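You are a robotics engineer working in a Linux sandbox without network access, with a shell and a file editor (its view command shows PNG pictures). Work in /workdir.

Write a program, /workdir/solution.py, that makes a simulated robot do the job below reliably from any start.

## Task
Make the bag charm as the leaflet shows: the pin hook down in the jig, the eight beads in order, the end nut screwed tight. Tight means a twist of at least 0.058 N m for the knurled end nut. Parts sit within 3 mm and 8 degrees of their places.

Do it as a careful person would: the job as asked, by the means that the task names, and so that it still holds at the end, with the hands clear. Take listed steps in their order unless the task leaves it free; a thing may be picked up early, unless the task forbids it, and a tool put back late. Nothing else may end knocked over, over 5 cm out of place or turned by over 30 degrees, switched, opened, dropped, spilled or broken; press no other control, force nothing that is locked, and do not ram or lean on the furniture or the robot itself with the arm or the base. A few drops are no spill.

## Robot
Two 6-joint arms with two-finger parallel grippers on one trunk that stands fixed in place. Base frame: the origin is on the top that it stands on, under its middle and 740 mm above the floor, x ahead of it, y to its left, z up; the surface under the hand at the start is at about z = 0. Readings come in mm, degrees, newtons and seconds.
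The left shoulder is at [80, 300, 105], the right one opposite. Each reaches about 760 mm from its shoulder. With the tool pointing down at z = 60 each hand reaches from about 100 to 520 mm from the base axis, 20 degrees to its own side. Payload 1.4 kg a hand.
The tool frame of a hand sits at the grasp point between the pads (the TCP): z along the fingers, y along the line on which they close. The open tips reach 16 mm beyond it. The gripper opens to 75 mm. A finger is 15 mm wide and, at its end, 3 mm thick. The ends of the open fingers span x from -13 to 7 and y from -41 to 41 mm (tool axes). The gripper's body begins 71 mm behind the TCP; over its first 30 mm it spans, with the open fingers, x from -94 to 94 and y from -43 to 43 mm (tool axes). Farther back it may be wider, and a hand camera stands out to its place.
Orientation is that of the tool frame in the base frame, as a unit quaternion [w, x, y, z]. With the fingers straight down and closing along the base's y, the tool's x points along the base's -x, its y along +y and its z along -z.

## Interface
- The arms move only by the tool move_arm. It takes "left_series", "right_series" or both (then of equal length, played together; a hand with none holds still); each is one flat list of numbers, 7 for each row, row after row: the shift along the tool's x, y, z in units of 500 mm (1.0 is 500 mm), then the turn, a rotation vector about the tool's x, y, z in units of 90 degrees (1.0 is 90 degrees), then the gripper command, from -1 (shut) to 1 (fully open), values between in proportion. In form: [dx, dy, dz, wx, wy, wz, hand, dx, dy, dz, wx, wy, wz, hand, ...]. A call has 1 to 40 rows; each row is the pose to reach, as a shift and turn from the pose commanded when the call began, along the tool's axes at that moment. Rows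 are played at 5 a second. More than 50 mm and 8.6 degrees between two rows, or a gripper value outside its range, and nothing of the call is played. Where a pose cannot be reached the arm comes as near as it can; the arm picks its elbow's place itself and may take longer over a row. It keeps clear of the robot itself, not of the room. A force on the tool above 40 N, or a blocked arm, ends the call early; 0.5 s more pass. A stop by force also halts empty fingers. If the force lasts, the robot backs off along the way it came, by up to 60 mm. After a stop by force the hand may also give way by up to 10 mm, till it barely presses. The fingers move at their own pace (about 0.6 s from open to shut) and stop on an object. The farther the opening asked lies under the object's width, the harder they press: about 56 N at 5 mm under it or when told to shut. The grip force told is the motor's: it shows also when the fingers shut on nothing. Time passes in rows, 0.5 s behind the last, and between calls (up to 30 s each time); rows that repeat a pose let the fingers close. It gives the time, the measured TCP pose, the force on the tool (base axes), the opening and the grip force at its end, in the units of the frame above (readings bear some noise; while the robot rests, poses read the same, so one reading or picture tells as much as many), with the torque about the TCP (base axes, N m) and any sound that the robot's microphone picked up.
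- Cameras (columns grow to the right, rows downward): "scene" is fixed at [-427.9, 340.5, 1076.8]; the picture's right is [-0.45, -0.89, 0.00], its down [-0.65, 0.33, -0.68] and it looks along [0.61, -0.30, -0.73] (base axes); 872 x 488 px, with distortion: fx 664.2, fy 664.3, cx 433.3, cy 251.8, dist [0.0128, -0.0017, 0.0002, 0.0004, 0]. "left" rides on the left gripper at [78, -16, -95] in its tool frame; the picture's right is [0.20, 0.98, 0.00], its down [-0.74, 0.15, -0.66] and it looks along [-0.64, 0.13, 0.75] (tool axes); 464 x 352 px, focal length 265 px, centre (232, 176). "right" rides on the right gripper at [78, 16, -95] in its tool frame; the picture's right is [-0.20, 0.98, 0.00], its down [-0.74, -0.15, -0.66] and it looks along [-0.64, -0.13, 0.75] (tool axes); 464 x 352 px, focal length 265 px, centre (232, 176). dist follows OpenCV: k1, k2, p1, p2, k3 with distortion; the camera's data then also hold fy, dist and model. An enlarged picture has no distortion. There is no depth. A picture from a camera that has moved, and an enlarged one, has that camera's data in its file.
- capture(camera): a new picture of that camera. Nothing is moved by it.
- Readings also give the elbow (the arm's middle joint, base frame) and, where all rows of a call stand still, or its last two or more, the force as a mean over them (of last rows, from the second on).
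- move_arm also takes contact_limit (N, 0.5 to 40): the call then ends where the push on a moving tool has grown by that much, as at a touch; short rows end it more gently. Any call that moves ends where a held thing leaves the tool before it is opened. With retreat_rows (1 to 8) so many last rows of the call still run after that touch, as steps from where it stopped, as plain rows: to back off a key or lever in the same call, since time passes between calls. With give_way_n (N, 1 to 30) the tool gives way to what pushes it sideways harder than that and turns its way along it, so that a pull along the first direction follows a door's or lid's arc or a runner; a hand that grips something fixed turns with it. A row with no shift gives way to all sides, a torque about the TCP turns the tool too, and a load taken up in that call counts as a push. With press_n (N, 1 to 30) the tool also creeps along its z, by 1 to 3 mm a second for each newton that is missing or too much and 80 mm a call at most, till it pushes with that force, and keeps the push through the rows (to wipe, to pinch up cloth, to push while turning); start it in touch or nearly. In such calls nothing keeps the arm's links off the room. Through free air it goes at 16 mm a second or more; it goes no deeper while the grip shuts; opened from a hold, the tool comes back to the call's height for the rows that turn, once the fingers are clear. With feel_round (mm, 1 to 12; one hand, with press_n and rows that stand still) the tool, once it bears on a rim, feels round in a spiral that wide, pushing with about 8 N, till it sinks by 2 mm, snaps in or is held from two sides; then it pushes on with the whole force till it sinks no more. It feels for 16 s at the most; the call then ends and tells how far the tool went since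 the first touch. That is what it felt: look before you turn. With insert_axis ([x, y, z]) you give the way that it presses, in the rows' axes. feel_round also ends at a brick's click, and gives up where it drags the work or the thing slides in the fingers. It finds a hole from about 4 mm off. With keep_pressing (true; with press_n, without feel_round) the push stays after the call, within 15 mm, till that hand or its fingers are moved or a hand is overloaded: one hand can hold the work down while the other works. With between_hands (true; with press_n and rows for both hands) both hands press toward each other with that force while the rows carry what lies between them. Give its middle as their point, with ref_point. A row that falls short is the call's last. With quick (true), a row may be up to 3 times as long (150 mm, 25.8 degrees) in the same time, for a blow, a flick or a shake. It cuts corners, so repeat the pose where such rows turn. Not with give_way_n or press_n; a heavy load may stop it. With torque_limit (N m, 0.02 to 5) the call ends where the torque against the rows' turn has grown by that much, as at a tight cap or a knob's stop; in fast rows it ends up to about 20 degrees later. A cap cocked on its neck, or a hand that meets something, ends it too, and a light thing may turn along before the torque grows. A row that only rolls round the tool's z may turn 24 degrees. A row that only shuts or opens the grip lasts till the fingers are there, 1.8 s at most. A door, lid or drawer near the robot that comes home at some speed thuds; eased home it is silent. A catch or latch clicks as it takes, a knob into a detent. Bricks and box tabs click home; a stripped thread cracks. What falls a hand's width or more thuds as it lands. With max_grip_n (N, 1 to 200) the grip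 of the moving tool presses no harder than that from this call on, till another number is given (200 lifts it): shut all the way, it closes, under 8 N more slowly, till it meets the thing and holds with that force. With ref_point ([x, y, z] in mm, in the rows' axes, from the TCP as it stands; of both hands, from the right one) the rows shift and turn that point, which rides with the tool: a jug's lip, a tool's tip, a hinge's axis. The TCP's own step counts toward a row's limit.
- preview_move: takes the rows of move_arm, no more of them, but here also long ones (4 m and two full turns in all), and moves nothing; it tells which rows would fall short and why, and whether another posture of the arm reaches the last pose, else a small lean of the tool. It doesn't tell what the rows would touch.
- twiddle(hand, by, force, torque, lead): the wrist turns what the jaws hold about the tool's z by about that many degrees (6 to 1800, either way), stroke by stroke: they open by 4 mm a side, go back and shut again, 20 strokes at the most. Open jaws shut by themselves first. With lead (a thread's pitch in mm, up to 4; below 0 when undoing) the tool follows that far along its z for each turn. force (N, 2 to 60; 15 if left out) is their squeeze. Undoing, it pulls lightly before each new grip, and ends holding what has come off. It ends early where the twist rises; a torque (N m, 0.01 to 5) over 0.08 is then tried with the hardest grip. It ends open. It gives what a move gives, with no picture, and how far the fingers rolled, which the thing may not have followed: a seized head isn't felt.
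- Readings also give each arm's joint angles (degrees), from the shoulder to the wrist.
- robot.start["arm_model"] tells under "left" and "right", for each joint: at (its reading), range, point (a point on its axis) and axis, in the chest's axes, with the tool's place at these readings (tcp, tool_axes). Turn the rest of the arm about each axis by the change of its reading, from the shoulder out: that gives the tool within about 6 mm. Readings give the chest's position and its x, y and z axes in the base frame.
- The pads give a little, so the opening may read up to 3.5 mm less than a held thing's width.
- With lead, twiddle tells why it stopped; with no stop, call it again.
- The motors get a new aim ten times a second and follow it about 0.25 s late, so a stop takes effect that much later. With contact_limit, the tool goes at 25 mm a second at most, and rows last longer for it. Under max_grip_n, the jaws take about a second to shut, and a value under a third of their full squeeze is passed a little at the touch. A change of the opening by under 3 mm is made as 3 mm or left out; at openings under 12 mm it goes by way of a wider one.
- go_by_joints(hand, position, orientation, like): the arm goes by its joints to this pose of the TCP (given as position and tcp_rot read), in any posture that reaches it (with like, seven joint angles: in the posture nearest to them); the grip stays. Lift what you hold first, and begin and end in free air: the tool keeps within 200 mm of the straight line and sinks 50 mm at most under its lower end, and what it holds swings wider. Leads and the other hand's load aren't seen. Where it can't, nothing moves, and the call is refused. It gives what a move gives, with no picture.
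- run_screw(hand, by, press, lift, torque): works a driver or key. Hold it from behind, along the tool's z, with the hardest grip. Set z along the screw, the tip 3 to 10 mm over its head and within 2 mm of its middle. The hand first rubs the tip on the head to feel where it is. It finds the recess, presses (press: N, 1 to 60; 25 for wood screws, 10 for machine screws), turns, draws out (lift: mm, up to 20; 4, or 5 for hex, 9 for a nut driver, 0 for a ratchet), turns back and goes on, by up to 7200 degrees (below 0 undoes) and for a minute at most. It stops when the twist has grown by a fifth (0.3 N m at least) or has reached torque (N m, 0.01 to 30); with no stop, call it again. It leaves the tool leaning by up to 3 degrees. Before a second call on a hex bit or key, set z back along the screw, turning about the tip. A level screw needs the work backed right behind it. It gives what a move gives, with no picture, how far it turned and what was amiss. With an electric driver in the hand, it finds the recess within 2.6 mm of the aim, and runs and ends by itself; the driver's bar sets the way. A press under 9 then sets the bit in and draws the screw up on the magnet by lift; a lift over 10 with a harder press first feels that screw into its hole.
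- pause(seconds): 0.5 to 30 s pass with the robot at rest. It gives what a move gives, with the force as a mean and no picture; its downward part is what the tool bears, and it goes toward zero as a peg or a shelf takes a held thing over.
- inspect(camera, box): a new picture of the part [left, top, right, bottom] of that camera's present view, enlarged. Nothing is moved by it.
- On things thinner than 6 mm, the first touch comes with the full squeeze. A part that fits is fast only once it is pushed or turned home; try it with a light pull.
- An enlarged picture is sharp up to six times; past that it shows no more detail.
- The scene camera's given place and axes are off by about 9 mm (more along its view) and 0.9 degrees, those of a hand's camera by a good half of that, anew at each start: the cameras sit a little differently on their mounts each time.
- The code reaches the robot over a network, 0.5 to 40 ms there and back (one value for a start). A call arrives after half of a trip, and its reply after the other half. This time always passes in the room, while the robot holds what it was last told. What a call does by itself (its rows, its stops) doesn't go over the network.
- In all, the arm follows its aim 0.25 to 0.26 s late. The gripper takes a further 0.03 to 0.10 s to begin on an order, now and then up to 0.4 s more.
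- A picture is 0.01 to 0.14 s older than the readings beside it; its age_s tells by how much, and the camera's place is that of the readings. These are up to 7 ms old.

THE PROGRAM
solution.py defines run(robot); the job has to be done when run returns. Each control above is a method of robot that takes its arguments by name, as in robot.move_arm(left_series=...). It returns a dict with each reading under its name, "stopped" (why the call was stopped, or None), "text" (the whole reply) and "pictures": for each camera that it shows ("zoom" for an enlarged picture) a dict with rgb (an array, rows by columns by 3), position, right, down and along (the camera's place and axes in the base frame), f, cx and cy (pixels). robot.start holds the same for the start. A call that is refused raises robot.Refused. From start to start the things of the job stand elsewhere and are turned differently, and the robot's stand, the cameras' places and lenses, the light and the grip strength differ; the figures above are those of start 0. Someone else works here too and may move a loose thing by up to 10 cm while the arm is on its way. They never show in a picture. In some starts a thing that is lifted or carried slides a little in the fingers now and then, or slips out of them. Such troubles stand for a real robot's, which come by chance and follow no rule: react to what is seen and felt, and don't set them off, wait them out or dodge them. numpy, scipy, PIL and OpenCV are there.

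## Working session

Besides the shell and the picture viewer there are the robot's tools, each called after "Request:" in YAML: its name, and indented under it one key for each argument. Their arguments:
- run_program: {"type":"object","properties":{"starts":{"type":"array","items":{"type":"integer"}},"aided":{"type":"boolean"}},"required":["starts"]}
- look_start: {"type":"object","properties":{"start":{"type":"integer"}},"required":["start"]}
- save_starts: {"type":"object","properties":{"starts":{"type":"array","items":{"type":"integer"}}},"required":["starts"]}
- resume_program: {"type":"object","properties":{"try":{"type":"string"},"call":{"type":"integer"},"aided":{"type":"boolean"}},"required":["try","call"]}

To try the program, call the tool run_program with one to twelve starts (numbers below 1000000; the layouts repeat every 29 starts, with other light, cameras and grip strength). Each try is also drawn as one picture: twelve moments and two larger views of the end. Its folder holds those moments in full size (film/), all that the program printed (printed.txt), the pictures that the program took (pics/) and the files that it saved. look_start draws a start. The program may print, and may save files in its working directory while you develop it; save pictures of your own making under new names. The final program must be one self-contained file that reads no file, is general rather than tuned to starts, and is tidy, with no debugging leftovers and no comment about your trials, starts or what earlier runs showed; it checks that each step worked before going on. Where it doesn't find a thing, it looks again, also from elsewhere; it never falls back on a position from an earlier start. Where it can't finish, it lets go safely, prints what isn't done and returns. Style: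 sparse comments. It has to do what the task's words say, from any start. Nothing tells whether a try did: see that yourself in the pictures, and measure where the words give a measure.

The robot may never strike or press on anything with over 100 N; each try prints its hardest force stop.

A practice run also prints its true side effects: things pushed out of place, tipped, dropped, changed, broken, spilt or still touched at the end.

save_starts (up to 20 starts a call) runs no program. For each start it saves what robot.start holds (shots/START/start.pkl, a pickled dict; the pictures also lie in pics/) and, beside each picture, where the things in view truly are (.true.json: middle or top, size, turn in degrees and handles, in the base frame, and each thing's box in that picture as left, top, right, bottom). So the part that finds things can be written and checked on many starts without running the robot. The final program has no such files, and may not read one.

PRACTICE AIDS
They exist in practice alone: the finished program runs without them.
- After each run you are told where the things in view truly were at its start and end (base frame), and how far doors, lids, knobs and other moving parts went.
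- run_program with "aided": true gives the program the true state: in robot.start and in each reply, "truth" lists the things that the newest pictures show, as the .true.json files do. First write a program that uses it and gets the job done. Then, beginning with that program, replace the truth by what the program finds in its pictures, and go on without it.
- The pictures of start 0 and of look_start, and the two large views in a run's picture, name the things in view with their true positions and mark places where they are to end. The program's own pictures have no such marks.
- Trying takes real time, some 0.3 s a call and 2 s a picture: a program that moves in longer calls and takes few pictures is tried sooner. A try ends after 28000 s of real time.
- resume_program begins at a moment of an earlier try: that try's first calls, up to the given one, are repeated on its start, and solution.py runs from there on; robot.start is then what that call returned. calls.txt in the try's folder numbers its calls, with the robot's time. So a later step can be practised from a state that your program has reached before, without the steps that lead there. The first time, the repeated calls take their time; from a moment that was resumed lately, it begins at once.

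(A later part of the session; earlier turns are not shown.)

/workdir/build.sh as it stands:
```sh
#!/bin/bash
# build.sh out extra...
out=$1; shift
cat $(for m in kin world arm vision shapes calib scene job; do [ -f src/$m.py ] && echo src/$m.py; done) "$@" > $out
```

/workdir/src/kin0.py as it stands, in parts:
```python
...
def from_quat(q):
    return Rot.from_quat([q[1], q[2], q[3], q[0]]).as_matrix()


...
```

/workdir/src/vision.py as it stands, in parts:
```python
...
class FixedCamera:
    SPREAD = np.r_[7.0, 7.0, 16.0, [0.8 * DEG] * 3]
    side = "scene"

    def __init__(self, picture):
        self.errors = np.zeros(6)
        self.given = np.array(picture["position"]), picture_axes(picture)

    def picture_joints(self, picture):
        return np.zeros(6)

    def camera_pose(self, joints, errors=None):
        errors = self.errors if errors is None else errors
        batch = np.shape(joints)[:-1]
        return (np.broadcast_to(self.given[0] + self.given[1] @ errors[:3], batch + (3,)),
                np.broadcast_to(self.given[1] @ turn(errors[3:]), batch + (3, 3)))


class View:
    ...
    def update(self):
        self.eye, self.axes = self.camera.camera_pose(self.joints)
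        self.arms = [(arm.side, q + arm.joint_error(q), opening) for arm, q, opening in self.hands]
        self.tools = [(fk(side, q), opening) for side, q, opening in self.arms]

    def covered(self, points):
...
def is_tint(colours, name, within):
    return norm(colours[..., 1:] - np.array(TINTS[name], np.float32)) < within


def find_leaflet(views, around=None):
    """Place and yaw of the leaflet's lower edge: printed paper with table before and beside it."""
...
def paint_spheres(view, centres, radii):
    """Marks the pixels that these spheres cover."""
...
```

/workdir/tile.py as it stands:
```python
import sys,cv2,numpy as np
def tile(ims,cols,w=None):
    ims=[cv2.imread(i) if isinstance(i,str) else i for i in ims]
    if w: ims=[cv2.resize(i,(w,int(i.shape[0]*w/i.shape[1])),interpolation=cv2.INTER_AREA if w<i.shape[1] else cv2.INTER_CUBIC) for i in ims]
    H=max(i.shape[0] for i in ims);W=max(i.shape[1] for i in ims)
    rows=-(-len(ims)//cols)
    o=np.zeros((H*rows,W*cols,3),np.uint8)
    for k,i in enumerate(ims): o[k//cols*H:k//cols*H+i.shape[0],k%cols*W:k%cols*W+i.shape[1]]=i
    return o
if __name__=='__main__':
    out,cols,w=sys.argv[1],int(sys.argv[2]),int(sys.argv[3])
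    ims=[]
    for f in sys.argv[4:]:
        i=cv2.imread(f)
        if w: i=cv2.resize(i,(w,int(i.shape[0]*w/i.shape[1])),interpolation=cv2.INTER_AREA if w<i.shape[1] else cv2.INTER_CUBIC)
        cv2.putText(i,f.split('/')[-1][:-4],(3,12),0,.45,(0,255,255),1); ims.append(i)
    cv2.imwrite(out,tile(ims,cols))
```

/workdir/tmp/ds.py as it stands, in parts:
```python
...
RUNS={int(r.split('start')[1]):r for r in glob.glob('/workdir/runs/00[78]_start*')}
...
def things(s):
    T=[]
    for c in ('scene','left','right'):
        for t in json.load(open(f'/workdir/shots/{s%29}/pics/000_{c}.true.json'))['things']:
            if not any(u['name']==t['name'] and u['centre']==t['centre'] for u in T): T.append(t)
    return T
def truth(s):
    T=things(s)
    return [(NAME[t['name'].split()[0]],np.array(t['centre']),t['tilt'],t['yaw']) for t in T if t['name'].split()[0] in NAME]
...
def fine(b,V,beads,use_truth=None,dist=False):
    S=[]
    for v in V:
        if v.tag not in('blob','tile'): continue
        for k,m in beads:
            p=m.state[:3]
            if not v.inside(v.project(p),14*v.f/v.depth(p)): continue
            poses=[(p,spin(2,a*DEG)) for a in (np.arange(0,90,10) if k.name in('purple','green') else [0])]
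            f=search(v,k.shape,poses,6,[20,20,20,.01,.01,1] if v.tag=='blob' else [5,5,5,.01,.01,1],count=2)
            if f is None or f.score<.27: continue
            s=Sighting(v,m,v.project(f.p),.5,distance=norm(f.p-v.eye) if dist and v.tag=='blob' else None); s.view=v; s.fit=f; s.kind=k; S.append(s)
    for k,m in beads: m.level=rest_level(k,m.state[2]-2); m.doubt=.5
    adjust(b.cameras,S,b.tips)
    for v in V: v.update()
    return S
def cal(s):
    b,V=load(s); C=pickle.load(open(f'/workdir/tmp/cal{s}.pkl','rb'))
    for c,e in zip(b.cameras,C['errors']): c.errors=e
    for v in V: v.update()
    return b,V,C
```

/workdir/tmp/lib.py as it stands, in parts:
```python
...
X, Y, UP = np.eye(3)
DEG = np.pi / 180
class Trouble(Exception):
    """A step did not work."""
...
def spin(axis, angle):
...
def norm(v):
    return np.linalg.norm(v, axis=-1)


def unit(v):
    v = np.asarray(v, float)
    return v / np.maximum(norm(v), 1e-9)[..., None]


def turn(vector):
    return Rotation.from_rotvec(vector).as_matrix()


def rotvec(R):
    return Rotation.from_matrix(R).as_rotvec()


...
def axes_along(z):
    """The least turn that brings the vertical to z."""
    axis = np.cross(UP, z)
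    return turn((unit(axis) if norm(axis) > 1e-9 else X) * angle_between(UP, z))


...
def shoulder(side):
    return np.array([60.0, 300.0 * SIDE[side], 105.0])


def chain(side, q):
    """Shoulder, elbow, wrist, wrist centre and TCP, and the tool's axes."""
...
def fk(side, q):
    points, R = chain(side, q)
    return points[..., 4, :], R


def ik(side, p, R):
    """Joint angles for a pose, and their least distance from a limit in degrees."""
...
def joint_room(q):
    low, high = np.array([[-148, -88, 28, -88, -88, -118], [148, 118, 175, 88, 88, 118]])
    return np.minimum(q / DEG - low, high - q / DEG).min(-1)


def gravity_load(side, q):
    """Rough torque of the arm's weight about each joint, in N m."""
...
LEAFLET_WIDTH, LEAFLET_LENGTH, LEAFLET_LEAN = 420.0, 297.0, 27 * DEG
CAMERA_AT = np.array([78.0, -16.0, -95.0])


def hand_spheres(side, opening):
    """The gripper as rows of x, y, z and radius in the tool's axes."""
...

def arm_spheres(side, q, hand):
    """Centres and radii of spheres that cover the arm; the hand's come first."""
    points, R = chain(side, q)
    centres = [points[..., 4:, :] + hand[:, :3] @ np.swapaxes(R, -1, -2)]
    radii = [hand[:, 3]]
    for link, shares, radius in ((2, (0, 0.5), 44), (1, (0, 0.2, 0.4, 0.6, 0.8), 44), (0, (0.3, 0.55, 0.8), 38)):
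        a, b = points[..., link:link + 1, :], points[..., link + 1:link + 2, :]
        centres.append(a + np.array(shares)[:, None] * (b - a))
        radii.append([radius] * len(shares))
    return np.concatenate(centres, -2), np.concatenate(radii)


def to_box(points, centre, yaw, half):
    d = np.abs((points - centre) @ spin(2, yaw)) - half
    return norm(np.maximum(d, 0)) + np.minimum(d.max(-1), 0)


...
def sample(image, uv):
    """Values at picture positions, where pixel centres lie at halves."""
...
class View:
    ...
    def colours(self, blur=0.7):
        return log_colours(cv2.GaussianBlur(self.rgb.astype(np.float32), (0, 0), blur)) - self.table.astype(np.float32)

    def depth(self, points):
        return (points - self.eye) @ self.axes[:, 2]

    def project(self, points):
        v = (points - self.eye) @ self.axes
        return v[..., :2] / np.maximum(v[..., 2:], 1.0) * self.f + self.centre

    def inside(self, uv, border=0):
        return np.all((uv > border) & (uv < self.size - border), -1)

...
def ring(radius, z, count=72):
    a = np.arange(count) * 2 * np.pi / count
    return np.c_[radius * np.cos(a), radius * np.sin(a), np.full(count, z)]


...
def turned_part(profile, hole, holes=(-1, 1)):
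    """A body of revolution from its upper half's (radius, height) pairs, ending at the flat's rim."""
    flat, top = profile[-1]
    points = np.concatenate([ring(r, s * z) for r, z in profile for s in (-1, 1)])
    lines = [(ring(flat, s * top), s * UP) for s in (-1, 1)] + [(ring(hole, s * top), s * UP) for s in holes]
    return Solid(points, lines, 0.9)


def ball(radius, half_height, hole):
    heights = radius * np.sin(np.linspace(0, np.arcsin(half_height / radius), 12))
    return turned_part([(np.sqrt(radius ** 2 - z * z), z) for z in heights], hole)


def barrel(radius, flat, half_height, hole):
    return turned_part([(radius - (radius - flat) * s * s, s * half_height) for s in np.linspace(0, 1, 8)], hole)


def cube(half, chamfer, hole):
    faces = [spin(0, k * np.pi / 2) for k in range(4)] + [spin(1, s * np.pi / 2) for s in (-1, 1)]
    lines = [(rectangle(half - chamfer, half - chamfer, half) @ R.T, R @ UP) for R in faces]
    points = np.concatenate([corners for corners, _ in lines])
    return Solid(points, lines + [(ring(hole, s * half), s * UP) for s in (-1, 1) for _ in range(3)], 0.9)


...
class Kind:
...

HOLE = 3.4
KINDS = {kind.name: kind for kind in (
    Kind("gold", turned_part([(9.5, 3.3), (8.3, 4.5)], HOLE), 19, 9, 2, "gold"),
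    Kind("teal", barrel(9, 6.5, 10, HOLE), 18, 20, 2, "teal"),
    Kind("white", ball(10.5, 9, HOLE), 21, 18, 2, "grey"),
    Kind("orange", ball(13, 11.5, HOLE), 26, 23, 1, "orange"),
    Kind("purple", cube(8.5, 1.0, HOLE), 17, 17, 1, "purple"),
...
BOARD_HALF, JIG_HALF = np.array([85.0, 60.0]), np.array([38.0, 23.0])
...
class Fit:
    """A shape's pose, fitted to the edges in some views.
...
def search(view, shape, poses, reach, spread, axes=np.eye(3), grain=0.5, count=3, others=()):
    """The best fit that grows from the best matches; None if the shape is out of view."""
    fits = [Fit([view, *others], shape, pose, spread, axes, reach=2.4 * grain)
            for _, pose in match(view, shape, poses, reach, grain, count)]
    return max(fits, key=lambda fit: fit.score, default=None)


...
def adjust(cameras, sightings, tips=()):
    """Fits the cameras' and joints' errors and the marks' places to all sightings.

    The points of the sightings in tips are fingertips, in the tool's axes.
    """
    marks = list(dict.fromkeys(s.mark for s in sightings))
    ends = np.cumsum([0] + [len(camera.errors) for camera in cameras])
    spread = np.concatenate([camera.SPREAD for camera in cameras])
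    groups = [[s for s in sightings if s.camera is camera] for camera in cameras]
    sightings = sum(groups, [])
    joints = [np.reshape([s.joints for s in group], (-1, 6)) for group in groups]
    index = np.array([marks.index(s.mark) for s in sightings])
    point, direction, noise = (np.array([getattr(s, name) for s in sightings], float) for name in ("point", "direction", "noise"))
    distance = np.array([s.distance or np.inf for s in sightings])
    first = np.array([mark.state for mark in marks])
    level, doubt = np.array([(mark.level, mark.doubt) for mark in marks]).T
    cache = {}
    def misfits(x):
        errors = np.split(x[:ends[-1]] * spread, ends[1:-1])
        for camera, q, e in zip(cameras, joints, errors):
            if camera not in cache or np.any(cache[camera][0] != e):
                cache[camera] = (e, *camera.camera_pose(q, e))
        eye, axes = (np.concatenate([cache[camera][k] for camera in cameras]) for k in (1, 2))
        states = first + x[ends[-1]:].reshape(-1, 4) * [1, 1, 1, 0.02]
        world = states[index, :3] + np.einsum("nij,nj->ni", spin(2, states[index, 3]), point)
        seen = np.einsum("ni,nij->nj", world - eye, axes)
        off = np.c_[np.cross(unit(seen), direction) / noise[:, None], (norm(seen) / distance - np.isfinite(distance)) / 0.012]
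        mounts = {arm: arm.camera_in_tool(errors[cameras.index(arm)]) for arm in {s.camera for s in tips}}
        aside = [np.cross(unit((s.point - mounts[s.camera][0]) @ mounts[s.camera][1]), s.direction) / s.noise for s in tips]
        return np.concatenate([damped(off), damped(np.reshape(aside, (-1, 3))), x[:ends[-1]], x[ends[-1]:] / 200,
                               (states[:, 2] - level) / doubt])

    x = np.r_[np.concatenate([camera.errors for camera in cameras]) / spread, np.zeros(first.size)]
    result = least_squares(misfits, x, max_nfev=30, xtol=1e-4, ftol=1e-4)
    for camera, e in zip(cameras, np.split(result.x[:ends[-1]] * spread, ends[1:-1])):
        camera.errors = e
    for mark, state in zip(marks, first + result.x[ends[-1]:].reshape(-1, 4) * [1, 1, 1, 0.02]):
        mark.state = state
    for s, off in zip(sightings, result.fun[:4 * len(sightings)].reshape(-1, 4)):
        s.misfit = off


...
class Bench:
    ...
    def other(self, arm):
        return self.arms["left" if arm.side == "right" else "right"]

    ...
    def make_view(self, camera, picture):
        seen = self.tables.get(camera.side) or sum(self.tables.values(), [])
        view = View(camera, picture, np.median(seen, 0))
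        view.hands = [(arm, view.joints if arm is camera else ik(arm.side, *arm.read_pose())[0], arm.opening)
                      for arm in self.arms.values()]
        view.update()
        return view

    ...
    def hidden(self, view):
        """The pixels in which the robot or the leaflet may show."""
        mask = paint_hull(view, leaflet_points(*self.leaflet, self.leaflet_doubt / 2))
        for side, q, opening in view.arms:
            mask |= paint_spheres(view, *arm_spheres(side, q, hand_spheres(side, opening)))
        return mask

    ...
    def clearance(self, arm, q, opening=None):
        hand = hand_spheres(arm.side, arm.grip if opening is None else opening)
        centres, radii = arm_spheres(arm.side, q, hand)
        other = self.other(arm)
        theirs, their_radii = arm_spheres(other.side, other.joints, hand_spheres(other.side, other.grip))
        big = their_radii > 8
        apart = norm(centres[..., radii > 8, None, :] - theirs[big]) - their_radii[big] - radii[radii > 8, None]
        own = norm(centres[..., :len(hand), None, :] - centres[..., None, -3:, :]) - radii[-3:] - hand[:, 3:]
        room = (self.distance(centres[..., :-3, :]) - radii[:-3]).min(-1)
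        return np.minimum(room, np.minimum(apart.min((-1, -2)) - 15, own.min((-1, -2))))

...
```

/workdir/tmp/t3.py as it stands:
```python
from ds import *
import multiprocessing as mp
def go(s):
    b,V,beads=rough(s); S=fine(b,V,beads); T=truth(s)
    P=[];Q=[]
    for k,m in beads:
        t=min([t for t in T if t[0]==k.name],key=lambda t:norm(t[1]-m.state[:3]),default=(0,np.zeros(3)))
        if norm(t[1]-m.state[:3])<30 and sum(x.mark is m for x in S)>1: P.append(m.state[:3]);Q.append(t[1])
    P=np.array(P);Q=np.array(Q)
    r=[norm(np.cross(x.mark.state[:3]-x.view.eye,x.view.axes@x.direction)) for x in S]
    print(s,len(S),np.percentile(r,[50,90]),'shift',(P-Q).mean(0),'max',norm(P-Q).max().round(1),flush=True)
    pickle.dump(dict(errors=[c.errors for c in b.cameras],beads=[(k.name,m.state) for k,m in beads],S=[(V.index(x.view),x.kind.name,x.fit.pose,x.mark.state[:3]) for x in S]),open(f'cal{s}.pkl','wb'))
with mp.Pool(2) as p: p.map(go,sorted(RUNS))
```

```bash
cd /workdir && cat > src/arm.py <<'E'


# -------------------------------------------------------------------- arms

def picture_axes(picture):
    axes = np.array([picture["right"], picture["down"], picture["along"]], float).T
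    return Rotation.from_matrix(axes).as_matrix()


class Arm:
    """One arm with its camera. Joint angles are the motors'; poses are true ones, by the calibration."""

    # joint offsets, sag per N m, camera shift and turn, shift and tilt of the arm's foot, wrist play
    USUAL = np.r_[np.array([0, 0.4, 0, 0, 0, 0, 0, 0.03, 0.08, 0.2, 0.6, 0]) * DEG, np.zeros(9),
                  np.array([0, -0.9, 0.3]) * DEG]
    SPREAD = np.r_[np.array([1, 0.7, 0.7, 2.8, 1.8, 3, 0.001, 0.06, 0.1, 0.4, 0.6, 0.3]) * DEG, 3.5, 3.5, 9.0,
                   [0.5 * DEG] * 3, 10.0, 3.0, 3.0, np.array([0.35, 0.4, 0.2]) * DEG]

    def __init__(self, robot, side):
        self.robot, self.side = robot, side
        self.errors = self.USUAL.copy()
        self.reading = robot.start
        self.aim = self.read_pose()
        self.grip = self.opening
        picture = robot.start["pictures"][side]
        p, R = self.aim
        self.mount = R.T @ (picture["position"] - p), R.T @ picture_axes(picture)

    @property
    def opening(self):
        return self.reading[self.side + "_opening"]

    def read_pose(self):
        w, *xyz = self.reading[self.side + "_tcp_rot"]
        return np.array(self.reading[self.side + "_position"]), Rotation.from_quat(xyz + [w]).as_matrix()

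    @property
    def joints(self):
        return ik(self.side, *self.read_pose())[0]

    @property
    def aimed_joints(self):
        return ik(self.side, *self.aim)[0]

    @property
    def pose(self):
        return self.pose_at(self.joints)

    @property
    def aimed_pose(self):
        return self.pose_at(self.aimed_joints)

    def joint_error(self, q, errors):
        load = gravity_load(self.side, q)
        return errors[:6] + errors[6:12] * load + np.eye(6)[4] * errors[23] * np.tanh(load / 0.1)

    def foot(self, errors):
        place, tilt = shoulder(self.side) * [1, 1, 0], turn([*errors[21:23], 0])
        return place + errors[18:21] - tilt @ place, tilt

    def links(self, q, errors=None):
        errors = self.errors if errors is None else errors
        points, R = chain(self.side, q + self.joint_error(q, errors))
        shift, tilt = self.foot(errors)
        return shift + points @ tilt.T, tilt @ R

    def pose_at(self, q, errors=None):
        points, R = self.links(q, errors)
        return points[..., 4, :], R

    def reach(self, p, R):
        """Joint angles for a pose, and the room that the motors have left there in degrees."""
        shift, tilt = self.foot(self.errors)
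        bent, room = ik(self.side, (p - shift) @ tilt, tilt.T @ R)
        q = bent - self.joint_error(bent - self.joint_error(bent - self.errors[:6], self.errors), self.errors)
        return q, np.minimum(joint_room(q), room + 3)

    def spheres(self, q, opening):
        return arm_spheres(*self.links(q), hand_spheres(self.side, opening))

    def camera_in_tool(self, errors=None):
        errors = self.errors if errors is None else errors
        return self.mount[0] + self.mount[1] @ errors[12:15], self.mount[1] @ turn(errors[15:18])

    def camera_pose(self, q, errors=None):
        p, R = self.pose_at(q, errors)
        shift, axes = self.camera_in_tool(errors)
        return p + R @ shift, R @ axes

    def picture_joints(self, picture):
        R = picture_axes(picture) @ self.mount[1].T
        return ik(self.side, picture["position"] - R @ self.mount[0], R)[0]

    def play(self, joints, grips=None, **options):
        """Plays joint angles as rows; gives why the call stopped, or None."""
        points, axes = fk(self.side, joints)
        grips = np.broadcast_to(self.grip if grips is None else grips, len(joints))
        for first in range(0, len(joints), 40):
            part = slice(first, first + 40)
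            p, R = self.aim
            rows = np.c_[(points[part] - p) @ R / 500, rotvec(R.T @ axes[part]) / (np.pi / 2),
                         np.clip(grips[part] / 37.5 - 1, -1, 1)]
            self.reading = self.robot.move_arm(**{self.side + "_series": rows.ravel().tolist()}, **options)
            self.aim, self.grip = (points[part][-1], axes[part][-1]), grips[part][-1]
            p, R = self.read_pose()
            strayed = norm(p - self.aim[0]) > 8 or norm(rotvec(R.T @ self.aim[1])) > 3 * DEG
            if self.reading["stopped"] or strayed:
                self.aim = p, R
                return self.reading["stopped"] or "the arm fell short"
        return None

    def pace(self, joints, step):
        """Rows along a finely sampled way: even steps, eased at both ends."""
        points, axes = fk(self.side, joints)
        turns = norm(rotvec(np.swapaxes(axes[:-1], 1, 2) @ axes[1:]))
        cost = np.maximum(norm(np.diff(points, axis=0)) / step, turns / min(7.5 * DEG, step * 0.5 * DEG))
        cost = np.r_[0, np.cumsum(cost + 1e-9)]
        count = int(np.ceil(cost[-1])) + 1
        speed = np.ones(count)
        speed[[0, -1]] = 0.5
        at = np.cumsum(speed) / speed.sum() * cost[-1]
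        return np.stack([np.interp(at, cost, j) for j in joints.T], 1)

    def follow(self, corners, step=36.0, grip=None):
        corners = [self.aimed_joints] + list(corners)
        fine = np.concatenate([np.linspace(a, b, 40) for a, b in zip(corners, corners[1:])])
        return self.play(self.pace(fine, step), grip)

    def line(self, p, R=None, step=12.0, grip=None, **options):
        """Moves the aim straight to a pose."""
        p0, R0 = self.aimed_pose
        share = np.linspace(0, 1, 30)[:, None]
        swing = np.zeros(3) if R is None else rotvec(R0.T @ R)
        joints, room = self.reach(p0 + share * (p - p0), R0 @ turn(share * swing))
        if room.min() < min(0, room[0] - 0.5):
            raise Trouble("a pose is out of reach")
        return self.play(self.pace(joints, step), grip, **options)

    def shift(self, by, swing=(0, 0, 0), **options):
        p, R = self.aimed_pose
        return self.line(p + by, turn(swing) @ R, **options)

    def set_grip(self, opening, **options):
        return self.play(np.array([self.aimed_joints] * 2), opening, **options)
E
python - <<'E'
s=open('src/world.py').read()
s=s.replace('''def arm_spheres(side, q, hand):
    """Centres and radii of spheres that cover the arm; the hand's come first."""
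    points, R = chain(side, q)
''','''def arm_spheres(points, R, hand):
    """Centres and radii of spheres that cover an arm's links; the hand's come first."""
''').replace("CAMERA_AT = np.array([78.0, -16.0, -95.0])\n","")
open('src/world.py','w').write(s)
s=open('src/vision.py').read()
s=s.replace('''        self.arms = [(arm.side, q + arm.joint_error(q), opening) for arm, q, opening in self.hands]
        self.tools = [(fk(side, q), opening) for side, q, opening in self.arms]
''','''        self.tools = [(arm.pose_at(q), opening) for arm, q, opening in self.hands]
''')
s=s.replace('''    SPREAD = np.r_[7.0, 7.0, 16.0, [0.8 * DEG] * 3]
''','''    USUAL, SPREAD = np.zeros(6), np.r_[7.0, 7.0, 16.0, [0.8 * DEG] * 3]
''')
open('src/vision.py','w').write(s)
s=open('src/calib.py').read()
s=s.replace('''    spread = np.concatenate([camera.SPREAD for camera in cameras])
''','''    usual, spread = (np.concatenate([getattr(camera, name) for camera in cameras]) for name in ("USUAL", "SPREAD"))
''')
s=s.replace("np.split(x[:ends[-1]] * spread,","np.split(usual + x[:ends[-1]] * spread,").replace("np.split(result.x[:ends[-1]] * spread,","np.split(usual + result.x[:ends[-1]] * spread,")
s=s.replace("x = np.r_[np.concatenate([camera.errors for camera in cameras]) / spread,","x = np.r_[(np.concatenate([camera.errors for camera in cameras]) - usual) / spread,")
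open('src/calib.py','w').write(s)
s=open('src/scene.py').read()
s=s.replace("view.joints if arm is camera else ik(arm.side, *arm.read_pose())[0]","view.joints if arm is camera else arm.joints")
s=s.replace('''        for side, q, opening in view.arms:
            mask |= paint_spheres(view, *arm_spheres(side, q, hand_spheres(side, opening)))''','''        for arm, q, opening in view.hands:
            mask |= paint_spheres(view, *arm.spheres(q, opening))''')
s=s.replace("centres, radii = arm_spheres(arm.side, q, hand)","centres, radii = arm_spheres(*arm.links(q), hand)").replace("arm_spheres(other.side, other.joints, hand_spheres(other.side, other.grip))","other.spheres(other.joints, other.grip)")
open('src/scene.py','w').write(s)
E
./build.sh tmp/lib.py; cd tmp; export OMP_NUM_THREADS=1 OPENBLAS_NUM_THREADS=1; time python t3.py; cd ..
```

```text
0 79 [0.22 0.39] shift [ 3.22  1.06 -0.24] max 4.0
5 44 [0.19 0.94] shift [-5.28  0.57  1.  ] max 11.9
3 45 [0.14 0.6 ] shift [10.34 -0.58 -0.26] max 12.5
8 55 [0.1  0.27] shift [ 3.15  1.4  -0.25] max 4.2
11 42 [0.19 0.51] shift [-7.1   3.56 -0.06] max 9.4
17 57 [0.14 0.68] shift [-12.03  -0.45   0.77] max 22.0
15 61 [0.16 0.42] shift [-5.96  0.   -0.21] max 6.6
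21 49 [0.19 0.5 ] shift [-10.98   3.42  -0.22] max 13.4
25 58 [0.2  0.72] shift [-8.56 -1.13 -0.23] max 10.6
26 74 [0.15 0.36] shift [-0.48 -1.99 -0.19] max 2.6
real	1m8.920s
user	1m50.876s
sys	0m1.179s
```

```bash
cd /workdir && python - <<'E'
s=open('src/arm.py').read()
s=s.replace("* DEG, np.zeros(9),\n","* DEG, np.zeros(6), 2.7, 0, 0,\n").replace("[0.5 * DEG] * 3, 10.0, 3.0, 3.0,","[0.5 * DEG] * 3, 3.5, 3.0, 3.0,")
s=s.replace("return place + errors[18:21] - tilt @ place, tilt","return place + errors[18:21] + 235 * errors[3] * X - tilt @ place, tilt")
open('src/arm.py','w').write(s)
E
./build.sh tmp/lib.py; cd tmp; export OMP_NUM_THREADS=1 OPENBLAS_NUM_THREADS=1; python t3.py; cat > t11.py <<'E'
from ds import *
G={}
for s in sorted(RUNS):
    b,V,C=cal(s); T=truth(s)
    for i,k,pose,m in C['S']:
        v=V[i]
        t=min([t for t in T if t[0]==k],key=lambda t:norm(t[1]-m),default=(0,m,0))
        if v.tag=='blob' and t[2]<3 and norm(m-v.eye)<360 and sum(norm(x[3]-m)<.01 for x in C['S'])>3:
            G.setdefault({'pink':'white','green':'purple'}.get(k,k),[]).append((v,(v.eye+unit(pose[0]-v.eye)*norm(m-v.eye),pose[1])))
def barrel2(r,f,h,hole,pw): return turned_part([(r-(r-f)*s**pw,s*h) for s in np.linspace(0,1,8)],hole)
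def cube2(half,ch,hole,h):
    c=cube(half,ch,hole); return c
M={'white':(lambda a:ball(*a),[10.25,9,3.4]),'orange':(lambda a:ball(*a),[12.8,11.4,3.4]),'teal':(lambda a:barrel2(*a),[9,6.5,10,3.4,2]),'purple':(lambda a:cube(*a),[8.5,1,3.4]),
 'gold':(lambda a:turned_part([(a[0],a[1]),(a[2],a[3])],a[4]),[9.3,3.3,8.3,4.5,3.4])}
for k,(mk,a) in M.items():
    a=np.array(a,float); L=G.get(k,[]); L=L[::max(1,len(L)//25)]
    def sc(a):
        sh=mk(a); return np.mean([Fit([v],sh,p,[3,3,.003,.003,.003,.3] if k!='purple' else [3,3,.003,.01,.01,.01],axes_along(unit(p[0]-v.eye)),reach=.6).score for v,p in L]) 
    def sc(a):
        sh=mk(a); out=[]
        for v,p in L:
            f=Fit([v],sh,p,[3,3,.003,1e-4,1e-4,1e-4],axes_along(unit(p[0]-v.eye)),reach=.6); out.append(f.score)
        return np.mean(out)
    best=b0=sc(a)
    for st in(.3,.15,.07):
        for i in range(len(a)):
            for d in(st,-st):
                while True:
                    c=a.copy();c[i]+=d;r=sc(c)
                    if r>best+1e-4: best,a=r,c
                    else: break
    print(k,len(L),b0,best,a,flush=True)
E
time python t11.py
```

```text
5 45 [0.2  0.43] shift [-0.85 -0.44 -0.25] max 1.7
0 79 [0.2  0.39] shift [ 1.95  0.99 -0.24] max 2.8
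8 55 [0.11 0.36] shift [ 1.01  1.15 -0.25] max 2.2
3 45 [0.14 0.62] shift [ 2.83  0.01 -0.26] max 4.5
11 42 [0.18 0.5 ] shift [ 1.06  4.3  -0.05] max 4.6
17 56 [0.14 0.39] shift [-0.88 -0.61 -0.24] max 1.8
15 61 [0.16 0.41] shift [-1.26 -0.89 -0.21] max 1.9
21 49 [0.19 0.46] shift [-1.15  2.28 -0.22] max 3.5
25 58 [0.17 0.74] shift [ 1.7  -2.53 -0.23] max 4.5
26 74 [0.15 0.36] shift [-0.57 -2.47 -0.19] max 3.2
white 27 0.19580238558434912 0.216715769460152 [10.48  9.08  3.32]/workdir/tmp/lib.py:620: RuntimeWarning: invalid value encountered in arcsin
  heights = radius * np.sin(np.linspace(0, np.arcsin(half_height / radius), 12))
Traceback (most recent call last):
  File "/workdir/tmp/t11.py", line 29, in <module>
    c=a.copy();c[i]+=d;r=sc(c)
                         ~~^^^
  File "/workdir/tmp/t11.py", line 20, in sc
    sh=mk(a); out=[]
  File "/workdir/tmp/t11.py", line 13, in <lambda>
    M={'white':(lambda a:ball(*a),[10.25,9,3.4]),'orange':(lambda a:ball(*a),[12.8,11.4,3.4]),'teal':(lambda a:barrel2(*a),[9,6.5,10,3.4,2]),'purple':(lambda a:cube(*a),[8.5,1,3.4]),
                                                                    ~~~~^^^^
  File "/workdir/tmp/lib.py", line 621, in ball
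    return turned_part([(np.sqrt(radius ** 2 - z * z), z) for z in heights], hole)
  File "/workdir/tmp/lib.py", line 616, in turned_part
    return Solid(points, lines, 0.9)
  File "/workdir/tmp/lib.py", line 601, in __init__
    self.lines = [(*trace(corners, gap), np.asarray(normal, float)) for corners, normal in lines]
                    ~~~~~^^^^^^^^^^^^^^
  File "/workdir/tmp/lib.py", line 582, in trace
    count = max(2, int(length[-1] / gap))
                   ~~~^^^^^^^^^^^^^^^^^^
ValueError: cannot convert float NaN to integer

real	0m25.902s
user	0m25.404s
sys	0m0.531s
```

```bash
cd /workdir/tmp; export OMP_NUM_THREADS=1 OPENBLAS_NUM_THREADS=1; python - <<'E'
s=open('t11.py').read()
s=s.replace("G.setdefault({'pink':'white','green':'purple'}.get(k,k),[]).append((v,(v.eye+unit(pose[0]-v.eye)*norm(m-v.eye),pose[1])))","f=search(v,KINDS[k].shape,[(m,pose[1])],3,[9,9,9,.01,.01,.3]); G.setdefault({'pink':'white','green':'purple'}.get(k,k),[]).append((v,(v.eye+unit(f.p-v.eye)*norm(m-v.eye),f.R)))")
s=s.replace("'white':(lambda a:ball(*a),[10.25,9,3.4]),'orange':(lambda a:ball(*a),[12.8,11.4,3.4])","'white':(lambda a:ell(*a),[10.25,9,5,3.4]),'orange':(lambda a:ell(*a),[12.8,11.4,5.8,3.4])")
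s=s.replace("def cube2","def ell(r,h,f,hole):\n    a=np.linspace(0,np.arccos(f/r),12); return turned_part([(r*np.cos(t),h*np.sin(t)/np.sin(a[-1])) for t in a],hole)\ndef cube2")
open('t11.py','w').write(s)
E
time python t11.py
```

```text
white 27 0.34216295250032747 0.6873383928763235 [9.95 9.08 5.52 3.1 ]
orange 20 0.33475355861830824 0.6638673820517578 [12.35 11.63  6.25  3.1 ]
teal 30 0.45369940769274303 0.7111746183440034 [ 8.4   6.5  10.08  3.1   1.85]
purple 39 0.3962554021380962 0.49846379084609854 [8.5  1.   3.17]
gold 5 0.3650550529802673 0.6668057187963762 [9.   3.3  7.85 4.5  3.1 ]
real	1m23.665s
user	1m21.568s
sys	0m1.239s
```

```bash
cd /workdir && python - <<'E'
s=open('src/shapes.py').read()
a=s.index("def ball("); b=s.index("def barrel(")
s=s[:a]+'''def ball(radius, flat, half_height):
    angles = np.linspace(0, np.arccos(flat / radius), 12)
    return turned_part([(radius * np.cos(a), half_height * np.sin(a) / np.sin(angles[-1])) for a in angles], HOLE)


'''+s[b:]
s=s.replace("def barrel(radius, flat, half_height, hole):","def barrel(radius, flat, half_height):").replace("for s in np.linspace(0, 1, 8)], hole)","for s in np.linspace(0, 1, 8)], HOLE)")
s=s.replace("def cube(half, chamfer, hole):","def cube(half, chamfer):").replace("[(ring(hole, s * half), s * UP) for s in (-1, 1) for _ in range(3)]","[(ring(HOLE, s * half), s * UP) for s in (-1, 1) for _ in range(3)]")
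a=s.index("HOLE = 3.4"); b=s.index("ORDER =")
s=s[:a]+'''HOLE = 3.1
KINDS = {kind.name: kind for kind in (
    Kind("gold", turned_part([(9, 3.3), (7.85, 4.5)], HOLE), 18, 9, 2, "gold"),
    Kind("teal", barrel(8.45, 6.5, 10), 17, 20, 2, "teal"),
    Kind("white", ball(10, 5.5, 9), 20, 18, 2, "grey"),
    Kind("orange", ball(12.4, 6.25, 11.55), 25, 23, 1, "orange"),
    Kind("purple", cube(8.5, 1.0), 17, 17, 1, "purple"),
    Kind("nut", turned_part([(7.2, 6.7), (6.4, 7.5)], HOLE, holes=(-1,)), 14.5, 15, 1, "grey"),
    Kind("pink", ball(10, 5.5, 9), 20, 18, 1, "pink"),
    Kind("green", cube(8.5, 1.0), 17, 17, 1, "green"),
    Kind("black", barrel(8.45, 6.5, 10), 17, 20, 1, "grey"))}
'''+s[b:]
open('src/shapes.py','w').write(s)
E
./build.sh tmp/lib.py; cd tmp; export OMP_NUM_THREADS=1 OPENBLAS_NUM_THREADS=1; sed -i 's/f.score<.27/f.score<.35/' ds.py; python t3.py; cat > t12.py <<'E'
from ds import *
def ortho(b,V,z,cell=2.):
    xs=np.arange(720,-120,-cell); ys=np.arange(560,-560,-cell)
    P=np.stack([*np.meshgrid(xs,ys,indexing='ij'),np.full((len(xs),len(ys)),z)],-1)
    L=[]
    for v in V:
        uv=v.project(P); ok=v.inside(uv,2)&(v.depth(P)>50)&(unit(P-v.eye)[...,2]<-.45)
        c=sample(np.dstack([v.colours(),b.hidden(v)]).astype(np.float32),uv)
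        c[~ok|(c[...,3]>0)]=np.nan; L.append(c[...,:3].astype(np.float16))
    return np.array(L)
import warnings; warnings.simplefilter('ignore')
ims=[]
for s in map(int,sys.argv[1:]):
    b,V,C=cal(s); W=[v for v in V if v.tag in('survey','tile')]
    for z in (10,):
        t=time.time(); L=ortho(b,W,z); M=np.nanmedian(L.astype(np.float32),0); print(time.time()-t)
        M=np.nan_to_num(M,nan=-9)+[4.55,.37,-.35]; g=M[...,0]-(M[...,1]+M[...,2])/3
        ims.append(np.clip(np.exp(np.dstack([g+M[...,2],g,g+M[...,1]])),0,255).astype(np.uint8))
cv2.imwrite('a.png',tile(ims,3))
E
python t12.py 0 3 5 8 11 15
```

```text
5 46 [0.15 0.38] shift [-0.86 -0.58 -0.26] max 1.9
0 79 [0.18 0.39] shift [ 2.13  1.1  -0.24] max 2.9
8 55 [0.1  0.27] shift [ 1.02  1.18 -0.25] max 2.3
3 45 [0.13 0.59] shift [ 2.87  0.05 -0.26] max 4.8
11 42 [0.15 0.5 ] shift [ 1.02  4.35 -0.04] max 4.7
17 53 [0.14 0.28] shift [-0.74 -0.86 -0.21] max 1.7
15 63 [0.14 0.39] shift [-0.83 -0.7  -0.23] max 1.5
21 49 [0.15 0.39] shift [-1.15  2.27 -0.22] max 3.5
25 58 [0.18 0.64] shift [ 1.49 -2.66 -0.23] max 4.5
26 73 [0.17 0.32] shift [-0.64 -2.55 -0.19] max 3.3
2.6825976371765137
2.4595930576324463
2.582265615463257
2.5574305057525635
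2.4860548973083496
2.0522122383117676
```

View /workdir/tmp/a.png

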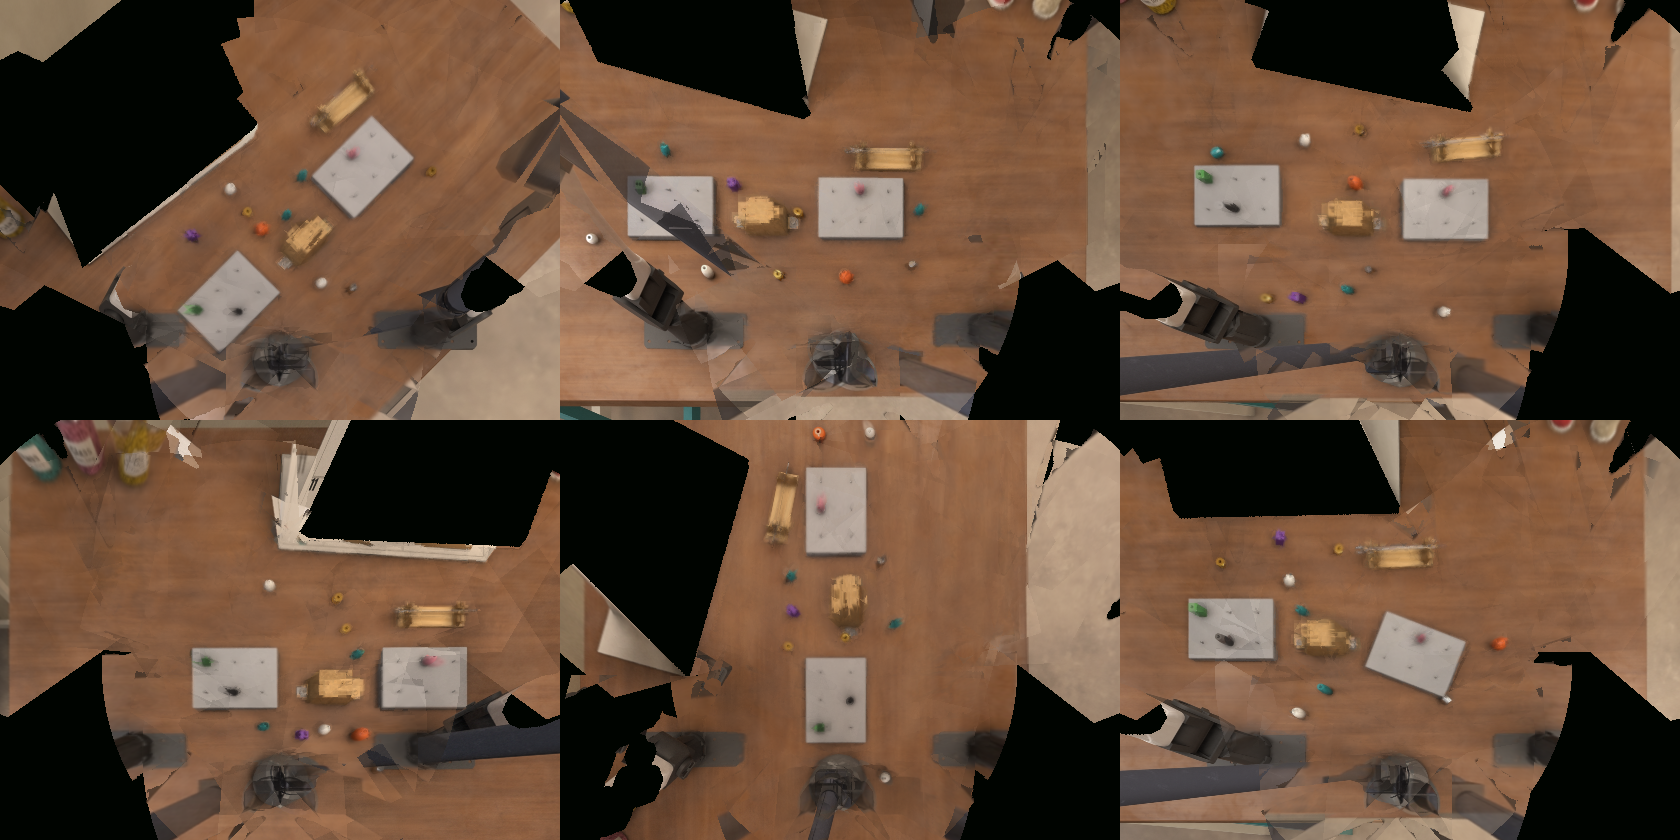

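```bash
cd /workdir/runs/006_start26/pics && python /workdir/tile.py /workdir/tmp/a.png 5 320 007_left.png 008_zoom.png 009_zoom.png 011_zoom.png 013_zoom.png 014_zoom.png 016_zoom.png 017_zoom.png 020_zoom.png 021_zoom.png 023_zoom.png 024_zoom.png 026_zoom.png 027_zoom.png 033_right.png; ls | tail -60 | grep png | tr '\n' ' '; cat /workdir/src/exp2.py
```

```text
020_zoom.png 021_zoom.png 023_zoom.png 024_zoom.png 026_zoom.png 027_zoom.png 033_right.png 034_zoom.png 039_left.png 040_zoom.png 045_right.png 046_zoom.png 051_right.png 052_zoom.png 057_right.png 058_zoom.png 063_right.png 064_zoom.png 069_right.png 070_zoom.png 075_right.png 076_zoom.png 081_right.png 082_zoom.png 085_left.png 086_zoom.png 093_right.png 094_zoom.png 099_left.png 100_zoom.png def run(robot):
    d=Dev(robot)
    for h,s in SIDE.items(): d.jump(h,[300,s*320,200.],orient(0,15))
    d.move('right',[330,-40,170],orient(0,20))
    d.move('left',[330,230,140],orient(-90,65))
    d.pic('left','side'); d.pic('left','side',(232,150),2); d.pic('left','side',(232,250),1.5)
    d.grip('right',20); d.pic('left','side20',(232,150),2)
    for o in (75,50,30,15,0):
        d.grip('right',o); d.pic('right','f%d'%o,(232,176),2); d.pic('right','f%d'%o,(232,156),6)
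    d.grip('right',75)
    d.move('left',[300,320,200.],orient(0,15))
    T=robot.start['truth']
    for t in T:
        if max(t['size'])>30 and 'pin' not in t['name']: continue
        X=np.array(t['centre']); h='right' if X[1]<60 else 'left'; s=SIDE[h]
        yaw=np.degrees(np.arctan2(X[1]-300*s,X[0]-60))
        R=orient(yaw,10)
        if d.cmd['left' if h=='right' else 'right'][0][1]*-s<300: d.move('left' if h=='right' else 'right',[300,-s*320,200.],orient(0,15))
        p=X+[0,0,70]-R@[-35,0,0]*0
        d.move(h,d.cmd[h][0]*[1,1,0]+[0,0,130],d.cmd[h][1]) if d.cmd[h][0][2]<130 else None
        d.move(h,p+[0,0,50],R); d.move(h,p,R)
        c=d.pic(h,t['name']); d.pic(h,t['name'],proj(c,X),4 if 'pin' not in t['name'] else 1.3)
    d.save()
```

View /workdir/tmp/a.png

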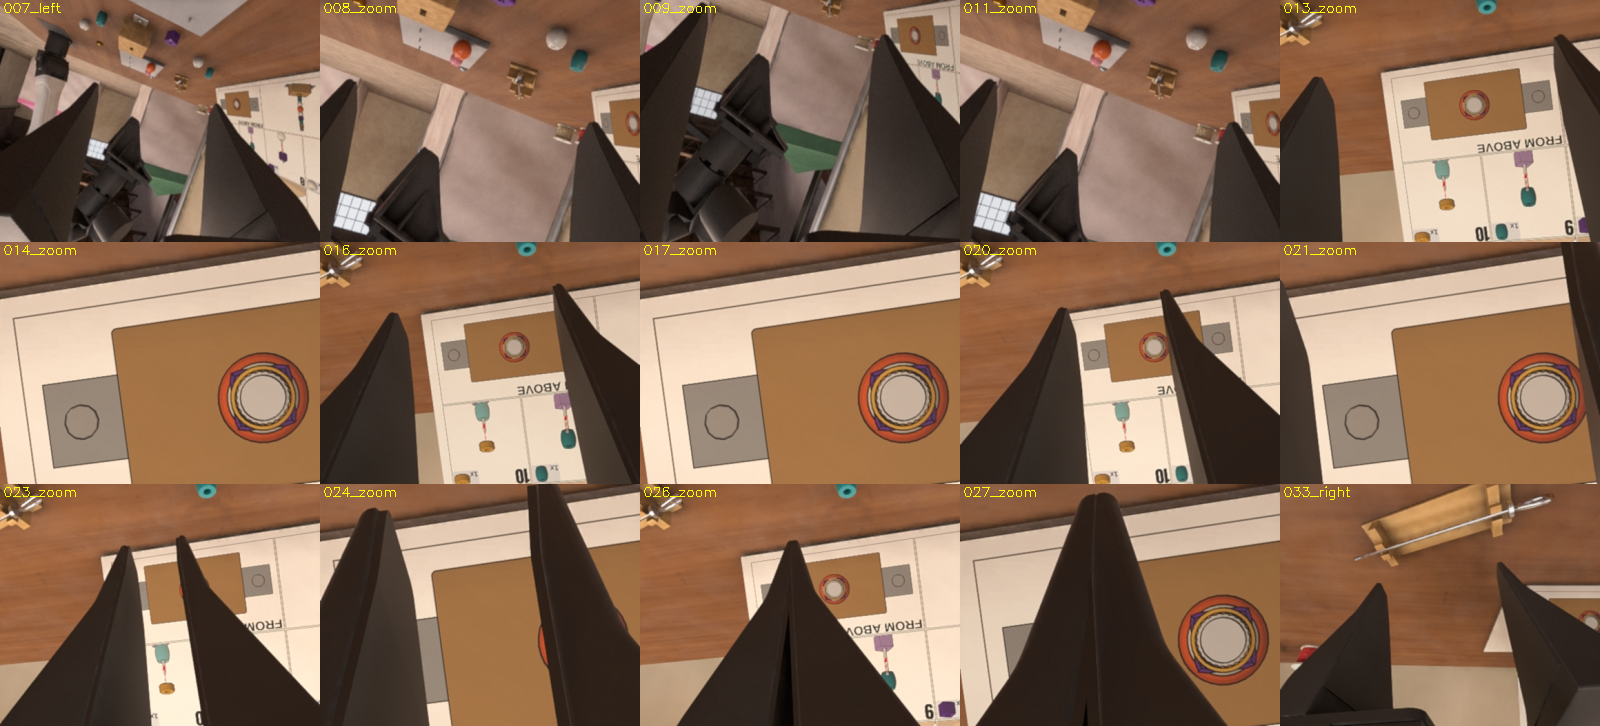

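```bash
cd /workdir && cat >> src/vision.py <<'E'


class Mosaic:
    """The table from above at one level: the median of what the views show there."""

    CELL = 2.5

    def __init__(self, views, masks, level):
        self.places = np.stack(np.meshgrid(np.arange(-150, 800, self.CELL), np.arange(-600, 600, self.CELL), [level],
                                           indexing="ij"), -1)[:, :, 0].astype(np.float32)
        layers = np.full((len(views),) + self.places.shape, np.inf, np.float16)
        for layer, view, mask in zip(layers, views, masks):
            uv = view.project(self.places)
            seen = view.inside(uv, 2) & (view.depth(self.places) > 50) & (unit(self.places - view.eye)[..., 2] < -0.45)
            if seen.any():
                values = sample(np.dstack([view.colours(), mask]).astype(np.float32), uv[seen])
                layer[seen] = np.where(values[:, 3:] > 0, np.inf, values[:, :3])
        count = np.isfinite(layers).sum(0)
        layers = np.sort(layers.astype(np.float32), 0)
        middle = sum(np.take_along_axis(layers, np.maximum(count - k, 0)[None] // 2, 0)[0] for k in (0, 1)) / 2
        self.seen = count[..., 0] > 0
        self.colours = np.where(self.seen[..., None], middle, 0).astype(np.float32)

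    def rectangles(self, likeness, half, count):
        """The best places and yaws of rectangles filled with likeness and bare around, with scores."""
        span = int((norm(half) + 14) / self.CELL)
        offsets = np.stack(np.meshgrid(*[np.arange(-span, span + 1) * self.CELL] * 2, [0], indexing="ij"), -1)[:, :, 0]
        yaws = np.arange(0, 180, 4) * DEG
        scores = []
        for yaw in yaws:
            beyond = (np.abs(offsets @ spin(2, yaw))[..., :2] - half).max(-1)
            inner, outer = beyond < 0, (beyond > 2) & (beyond < 14)
            scores.append(cv2.filter2D(likeness.astype(np.float32), -1, inner / inner.sum() - outer / outer.sum()))
        best, found = np.max(scores, 0), []
        for _ in range(count):
            at = np.unravel_index(best.argmax(), best.shape)
            yaw = yaws[np.argmax([s[at] for s in scores])]
            found.append((best[at], (self.places[at] * [1.0, 1, 0], spin(2, yaw))))
            best[to_box(self.places, self.places[at], yaw, np.r_[half, 1]) < half[1]] = -1
        return found

    def spots(self, count):
        """Places of bead-sized spots that differ from what lies around them, the plainest first."""
        around = cv2.medianBlur(np.clip(self.colours * 60 + 128, 0, 255).astype(np.uint8), 13) / 60 - 128 / 60
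        odd = cv2.GaussianBlur(np.minimum(norm((self.colours - around) * [0.6, 1, 1]), 0.4), (0, 0), 1.3)
        odd = (odd - 0.8 * cv2.blur(odd, (13, 13))) * cv2.erode(self.seen.astype(np.uint8), np.ones((7, 7)))
        peaks = np.argwhere((odd == cv2.dilate(odd, np.ones((7, 7)))) & (odd > 0.03))
        peaks = peaks[np.argsort(-odd[tuple(peaks.T)])[:count]]
        return self.places[tuple(peaks.T)].astype(float)
E
./build.sh tmp/lib.py; cd tmp; export OMP_NUM_THREADS=1 OPENBLAS_NUM_THREADS=1; cat > t13.py <<'E'
from ds import *
ims=[];OUT={}
for s in sorted(RUNS):
    b,V,C=cal(s); W=[v for v in V if v.tag in('survey','tile')]; T=things(s)
    t=time.time(); old=b.leaflet; b.leaflet,sc=find_leaflet(W[:9]+W[9::2],b.leaflet); b.leaflet,sc=find_leaflet(W[:9]+W[9::2],b.leaflet); b.leaflet_doubt=15; t1=time.time()-t
    masks=[b.hidden(v) for v in W]
    lo,hi=Mosaic(W,masks,9),Mosaic(W,masks,34)
    wood=lambda m:np.clip((-m.colours[...,1]-m.colours[...,2])/.25,0,1)*is_tint(m.colours,'wood',.3)*(m.colours[...,0]>-.2)
    boards=lo.rectangles(is_tint(lo.colours,'grey',.17)&(lo.colours[...,0]>0),BOARD_HALF,3)
    jig=hi.rectangles(wood(hi),JIG_HALF,3); rest=lo.rectangles(wood(lo),np.array([65,20.]),3)
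    sp=lo.spots(60); nut=[t for t in T if 'nut' in t['name']]
    print(s,'%.1f %.1f'%(t1,time.time()-t),'leaf',b.leaflet[0]-old[0],'B',np.array([x[0] for x in boards]),'J',np.array([x[0] for x in jig]),jig[0][1][0][:2],'R',np.array([x[0] for x in rest]),
      [ (rest[i][1][0]-t['centre'])[:2] for t in T if 'rest' in t['name'] for i in (0,)],'nut',[(int(norm(sp-t['centre']).argmin()),float(norm(sp[:,:2]-t['centre'][:2]).min().round(1))) for t in nut])
    OUT[s]=dict(boards=boards[:2],jig=jig[0],rest=rest[0],leaflet=b.leaflet)
    if s in(0,8,11): ims.append((wood(hi)*255).astype(np.uint8)[::-1,::-1,None].repeat(3,2)); ims.append((wood(lo)*255).astype(np.uint8)[::-1,::-1,None].repeat(3,2))
pickle.dump(OUT,open('rects.pkl','wb'))
cv2.imwrite('a.png',tile(ims,3,400))
E
python t13.py
```

```text
0 1.7 5.6 leaf [-2. -8.  0.] B [0.98 0.95 0.54] J [0.6  0.38 0.27] [235. -50.] R [0.5  0.4  0.22] [array([-3.5,  0.5])] nut [(9, 4.6)]
3 1.5 5.3 leaf [20.  8.  0.] B [0.96 0.71 0.69] J [0.57 0.49 0.3 ] [282.5 150. ] R [0.57 0.35 0.21] [array([-3. , -2.5])] nut [(1, 2.9)]
5 1.5 5.2 leaf [12. -2.  0.] B [0.96 0.92 0.75] J [0.57 0.4  0.33] [277.5  92.5] R [0.52 0.42 0.17] [array([-11. ,  -0.5])] nut [(35, 0.7)]
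8 1.4 5.0 leaf [-24.  66.   0.] B [0.94 0.93 0.69] J [0.64 0.41 0.28] [180.  -97.5] R [0.5  0.41 0.19] [array([-1.5,  3.5])] nut [(41, 3.0)]
11 1.4 4.8 leaf [-4.  4.  0.] B [0.97 0.96 0.47] J [0.59 0.33 0.25] [350.  -17.5] R [0.47 0.32 0.22] [array([0., 3.])] nut [(32, 5.8)]
15 1.4 5.0 leaf [ 10. -18.   0.] B [0.96 0.92 0.58] J [0.62 0.45 0.22] [277.5 150. ] R [0.54 0.44 0.2 ] [array([-9., -1.])] nut [(7, 3.6)]
17 1.4 5.0 leaf [12.  8.  0.] B [0.97 0.94 0.59] J [0.65 0.42 0.35] [277.5  47.5] R [0.55 0.42 0.22] [array([-3.5, -2. ])] nut [(9, 1.6)]
21 1.5 5.0 leaf [-70. -34.   0.] B [0.91 0.87 0.63] J [0.55 0.39 0.38] [277.5  47.5] R [0.49 0.39 0.38] [array([-6.5,  2.5])] nut [(15, 4.5)]
25 1.6 5.3 leaf [-10.  12.   0.] B [0.97 0.94 0.68] J [0.63 0.3  0.22] [280.  147.5] R [0.54 0.37 0.17] [array([-1.5, -2.5])] nut [(9, 2.1)]
26 1.6 5.4 leaf [18. 26.  0.] B [0.94 0.94 0.62] J [0.64 0.41 0.28] [277.5  -2.5] R [0.59 0.42 0.22] [array([-4.5, -5. ])] nut [(4, 3.6)]
```

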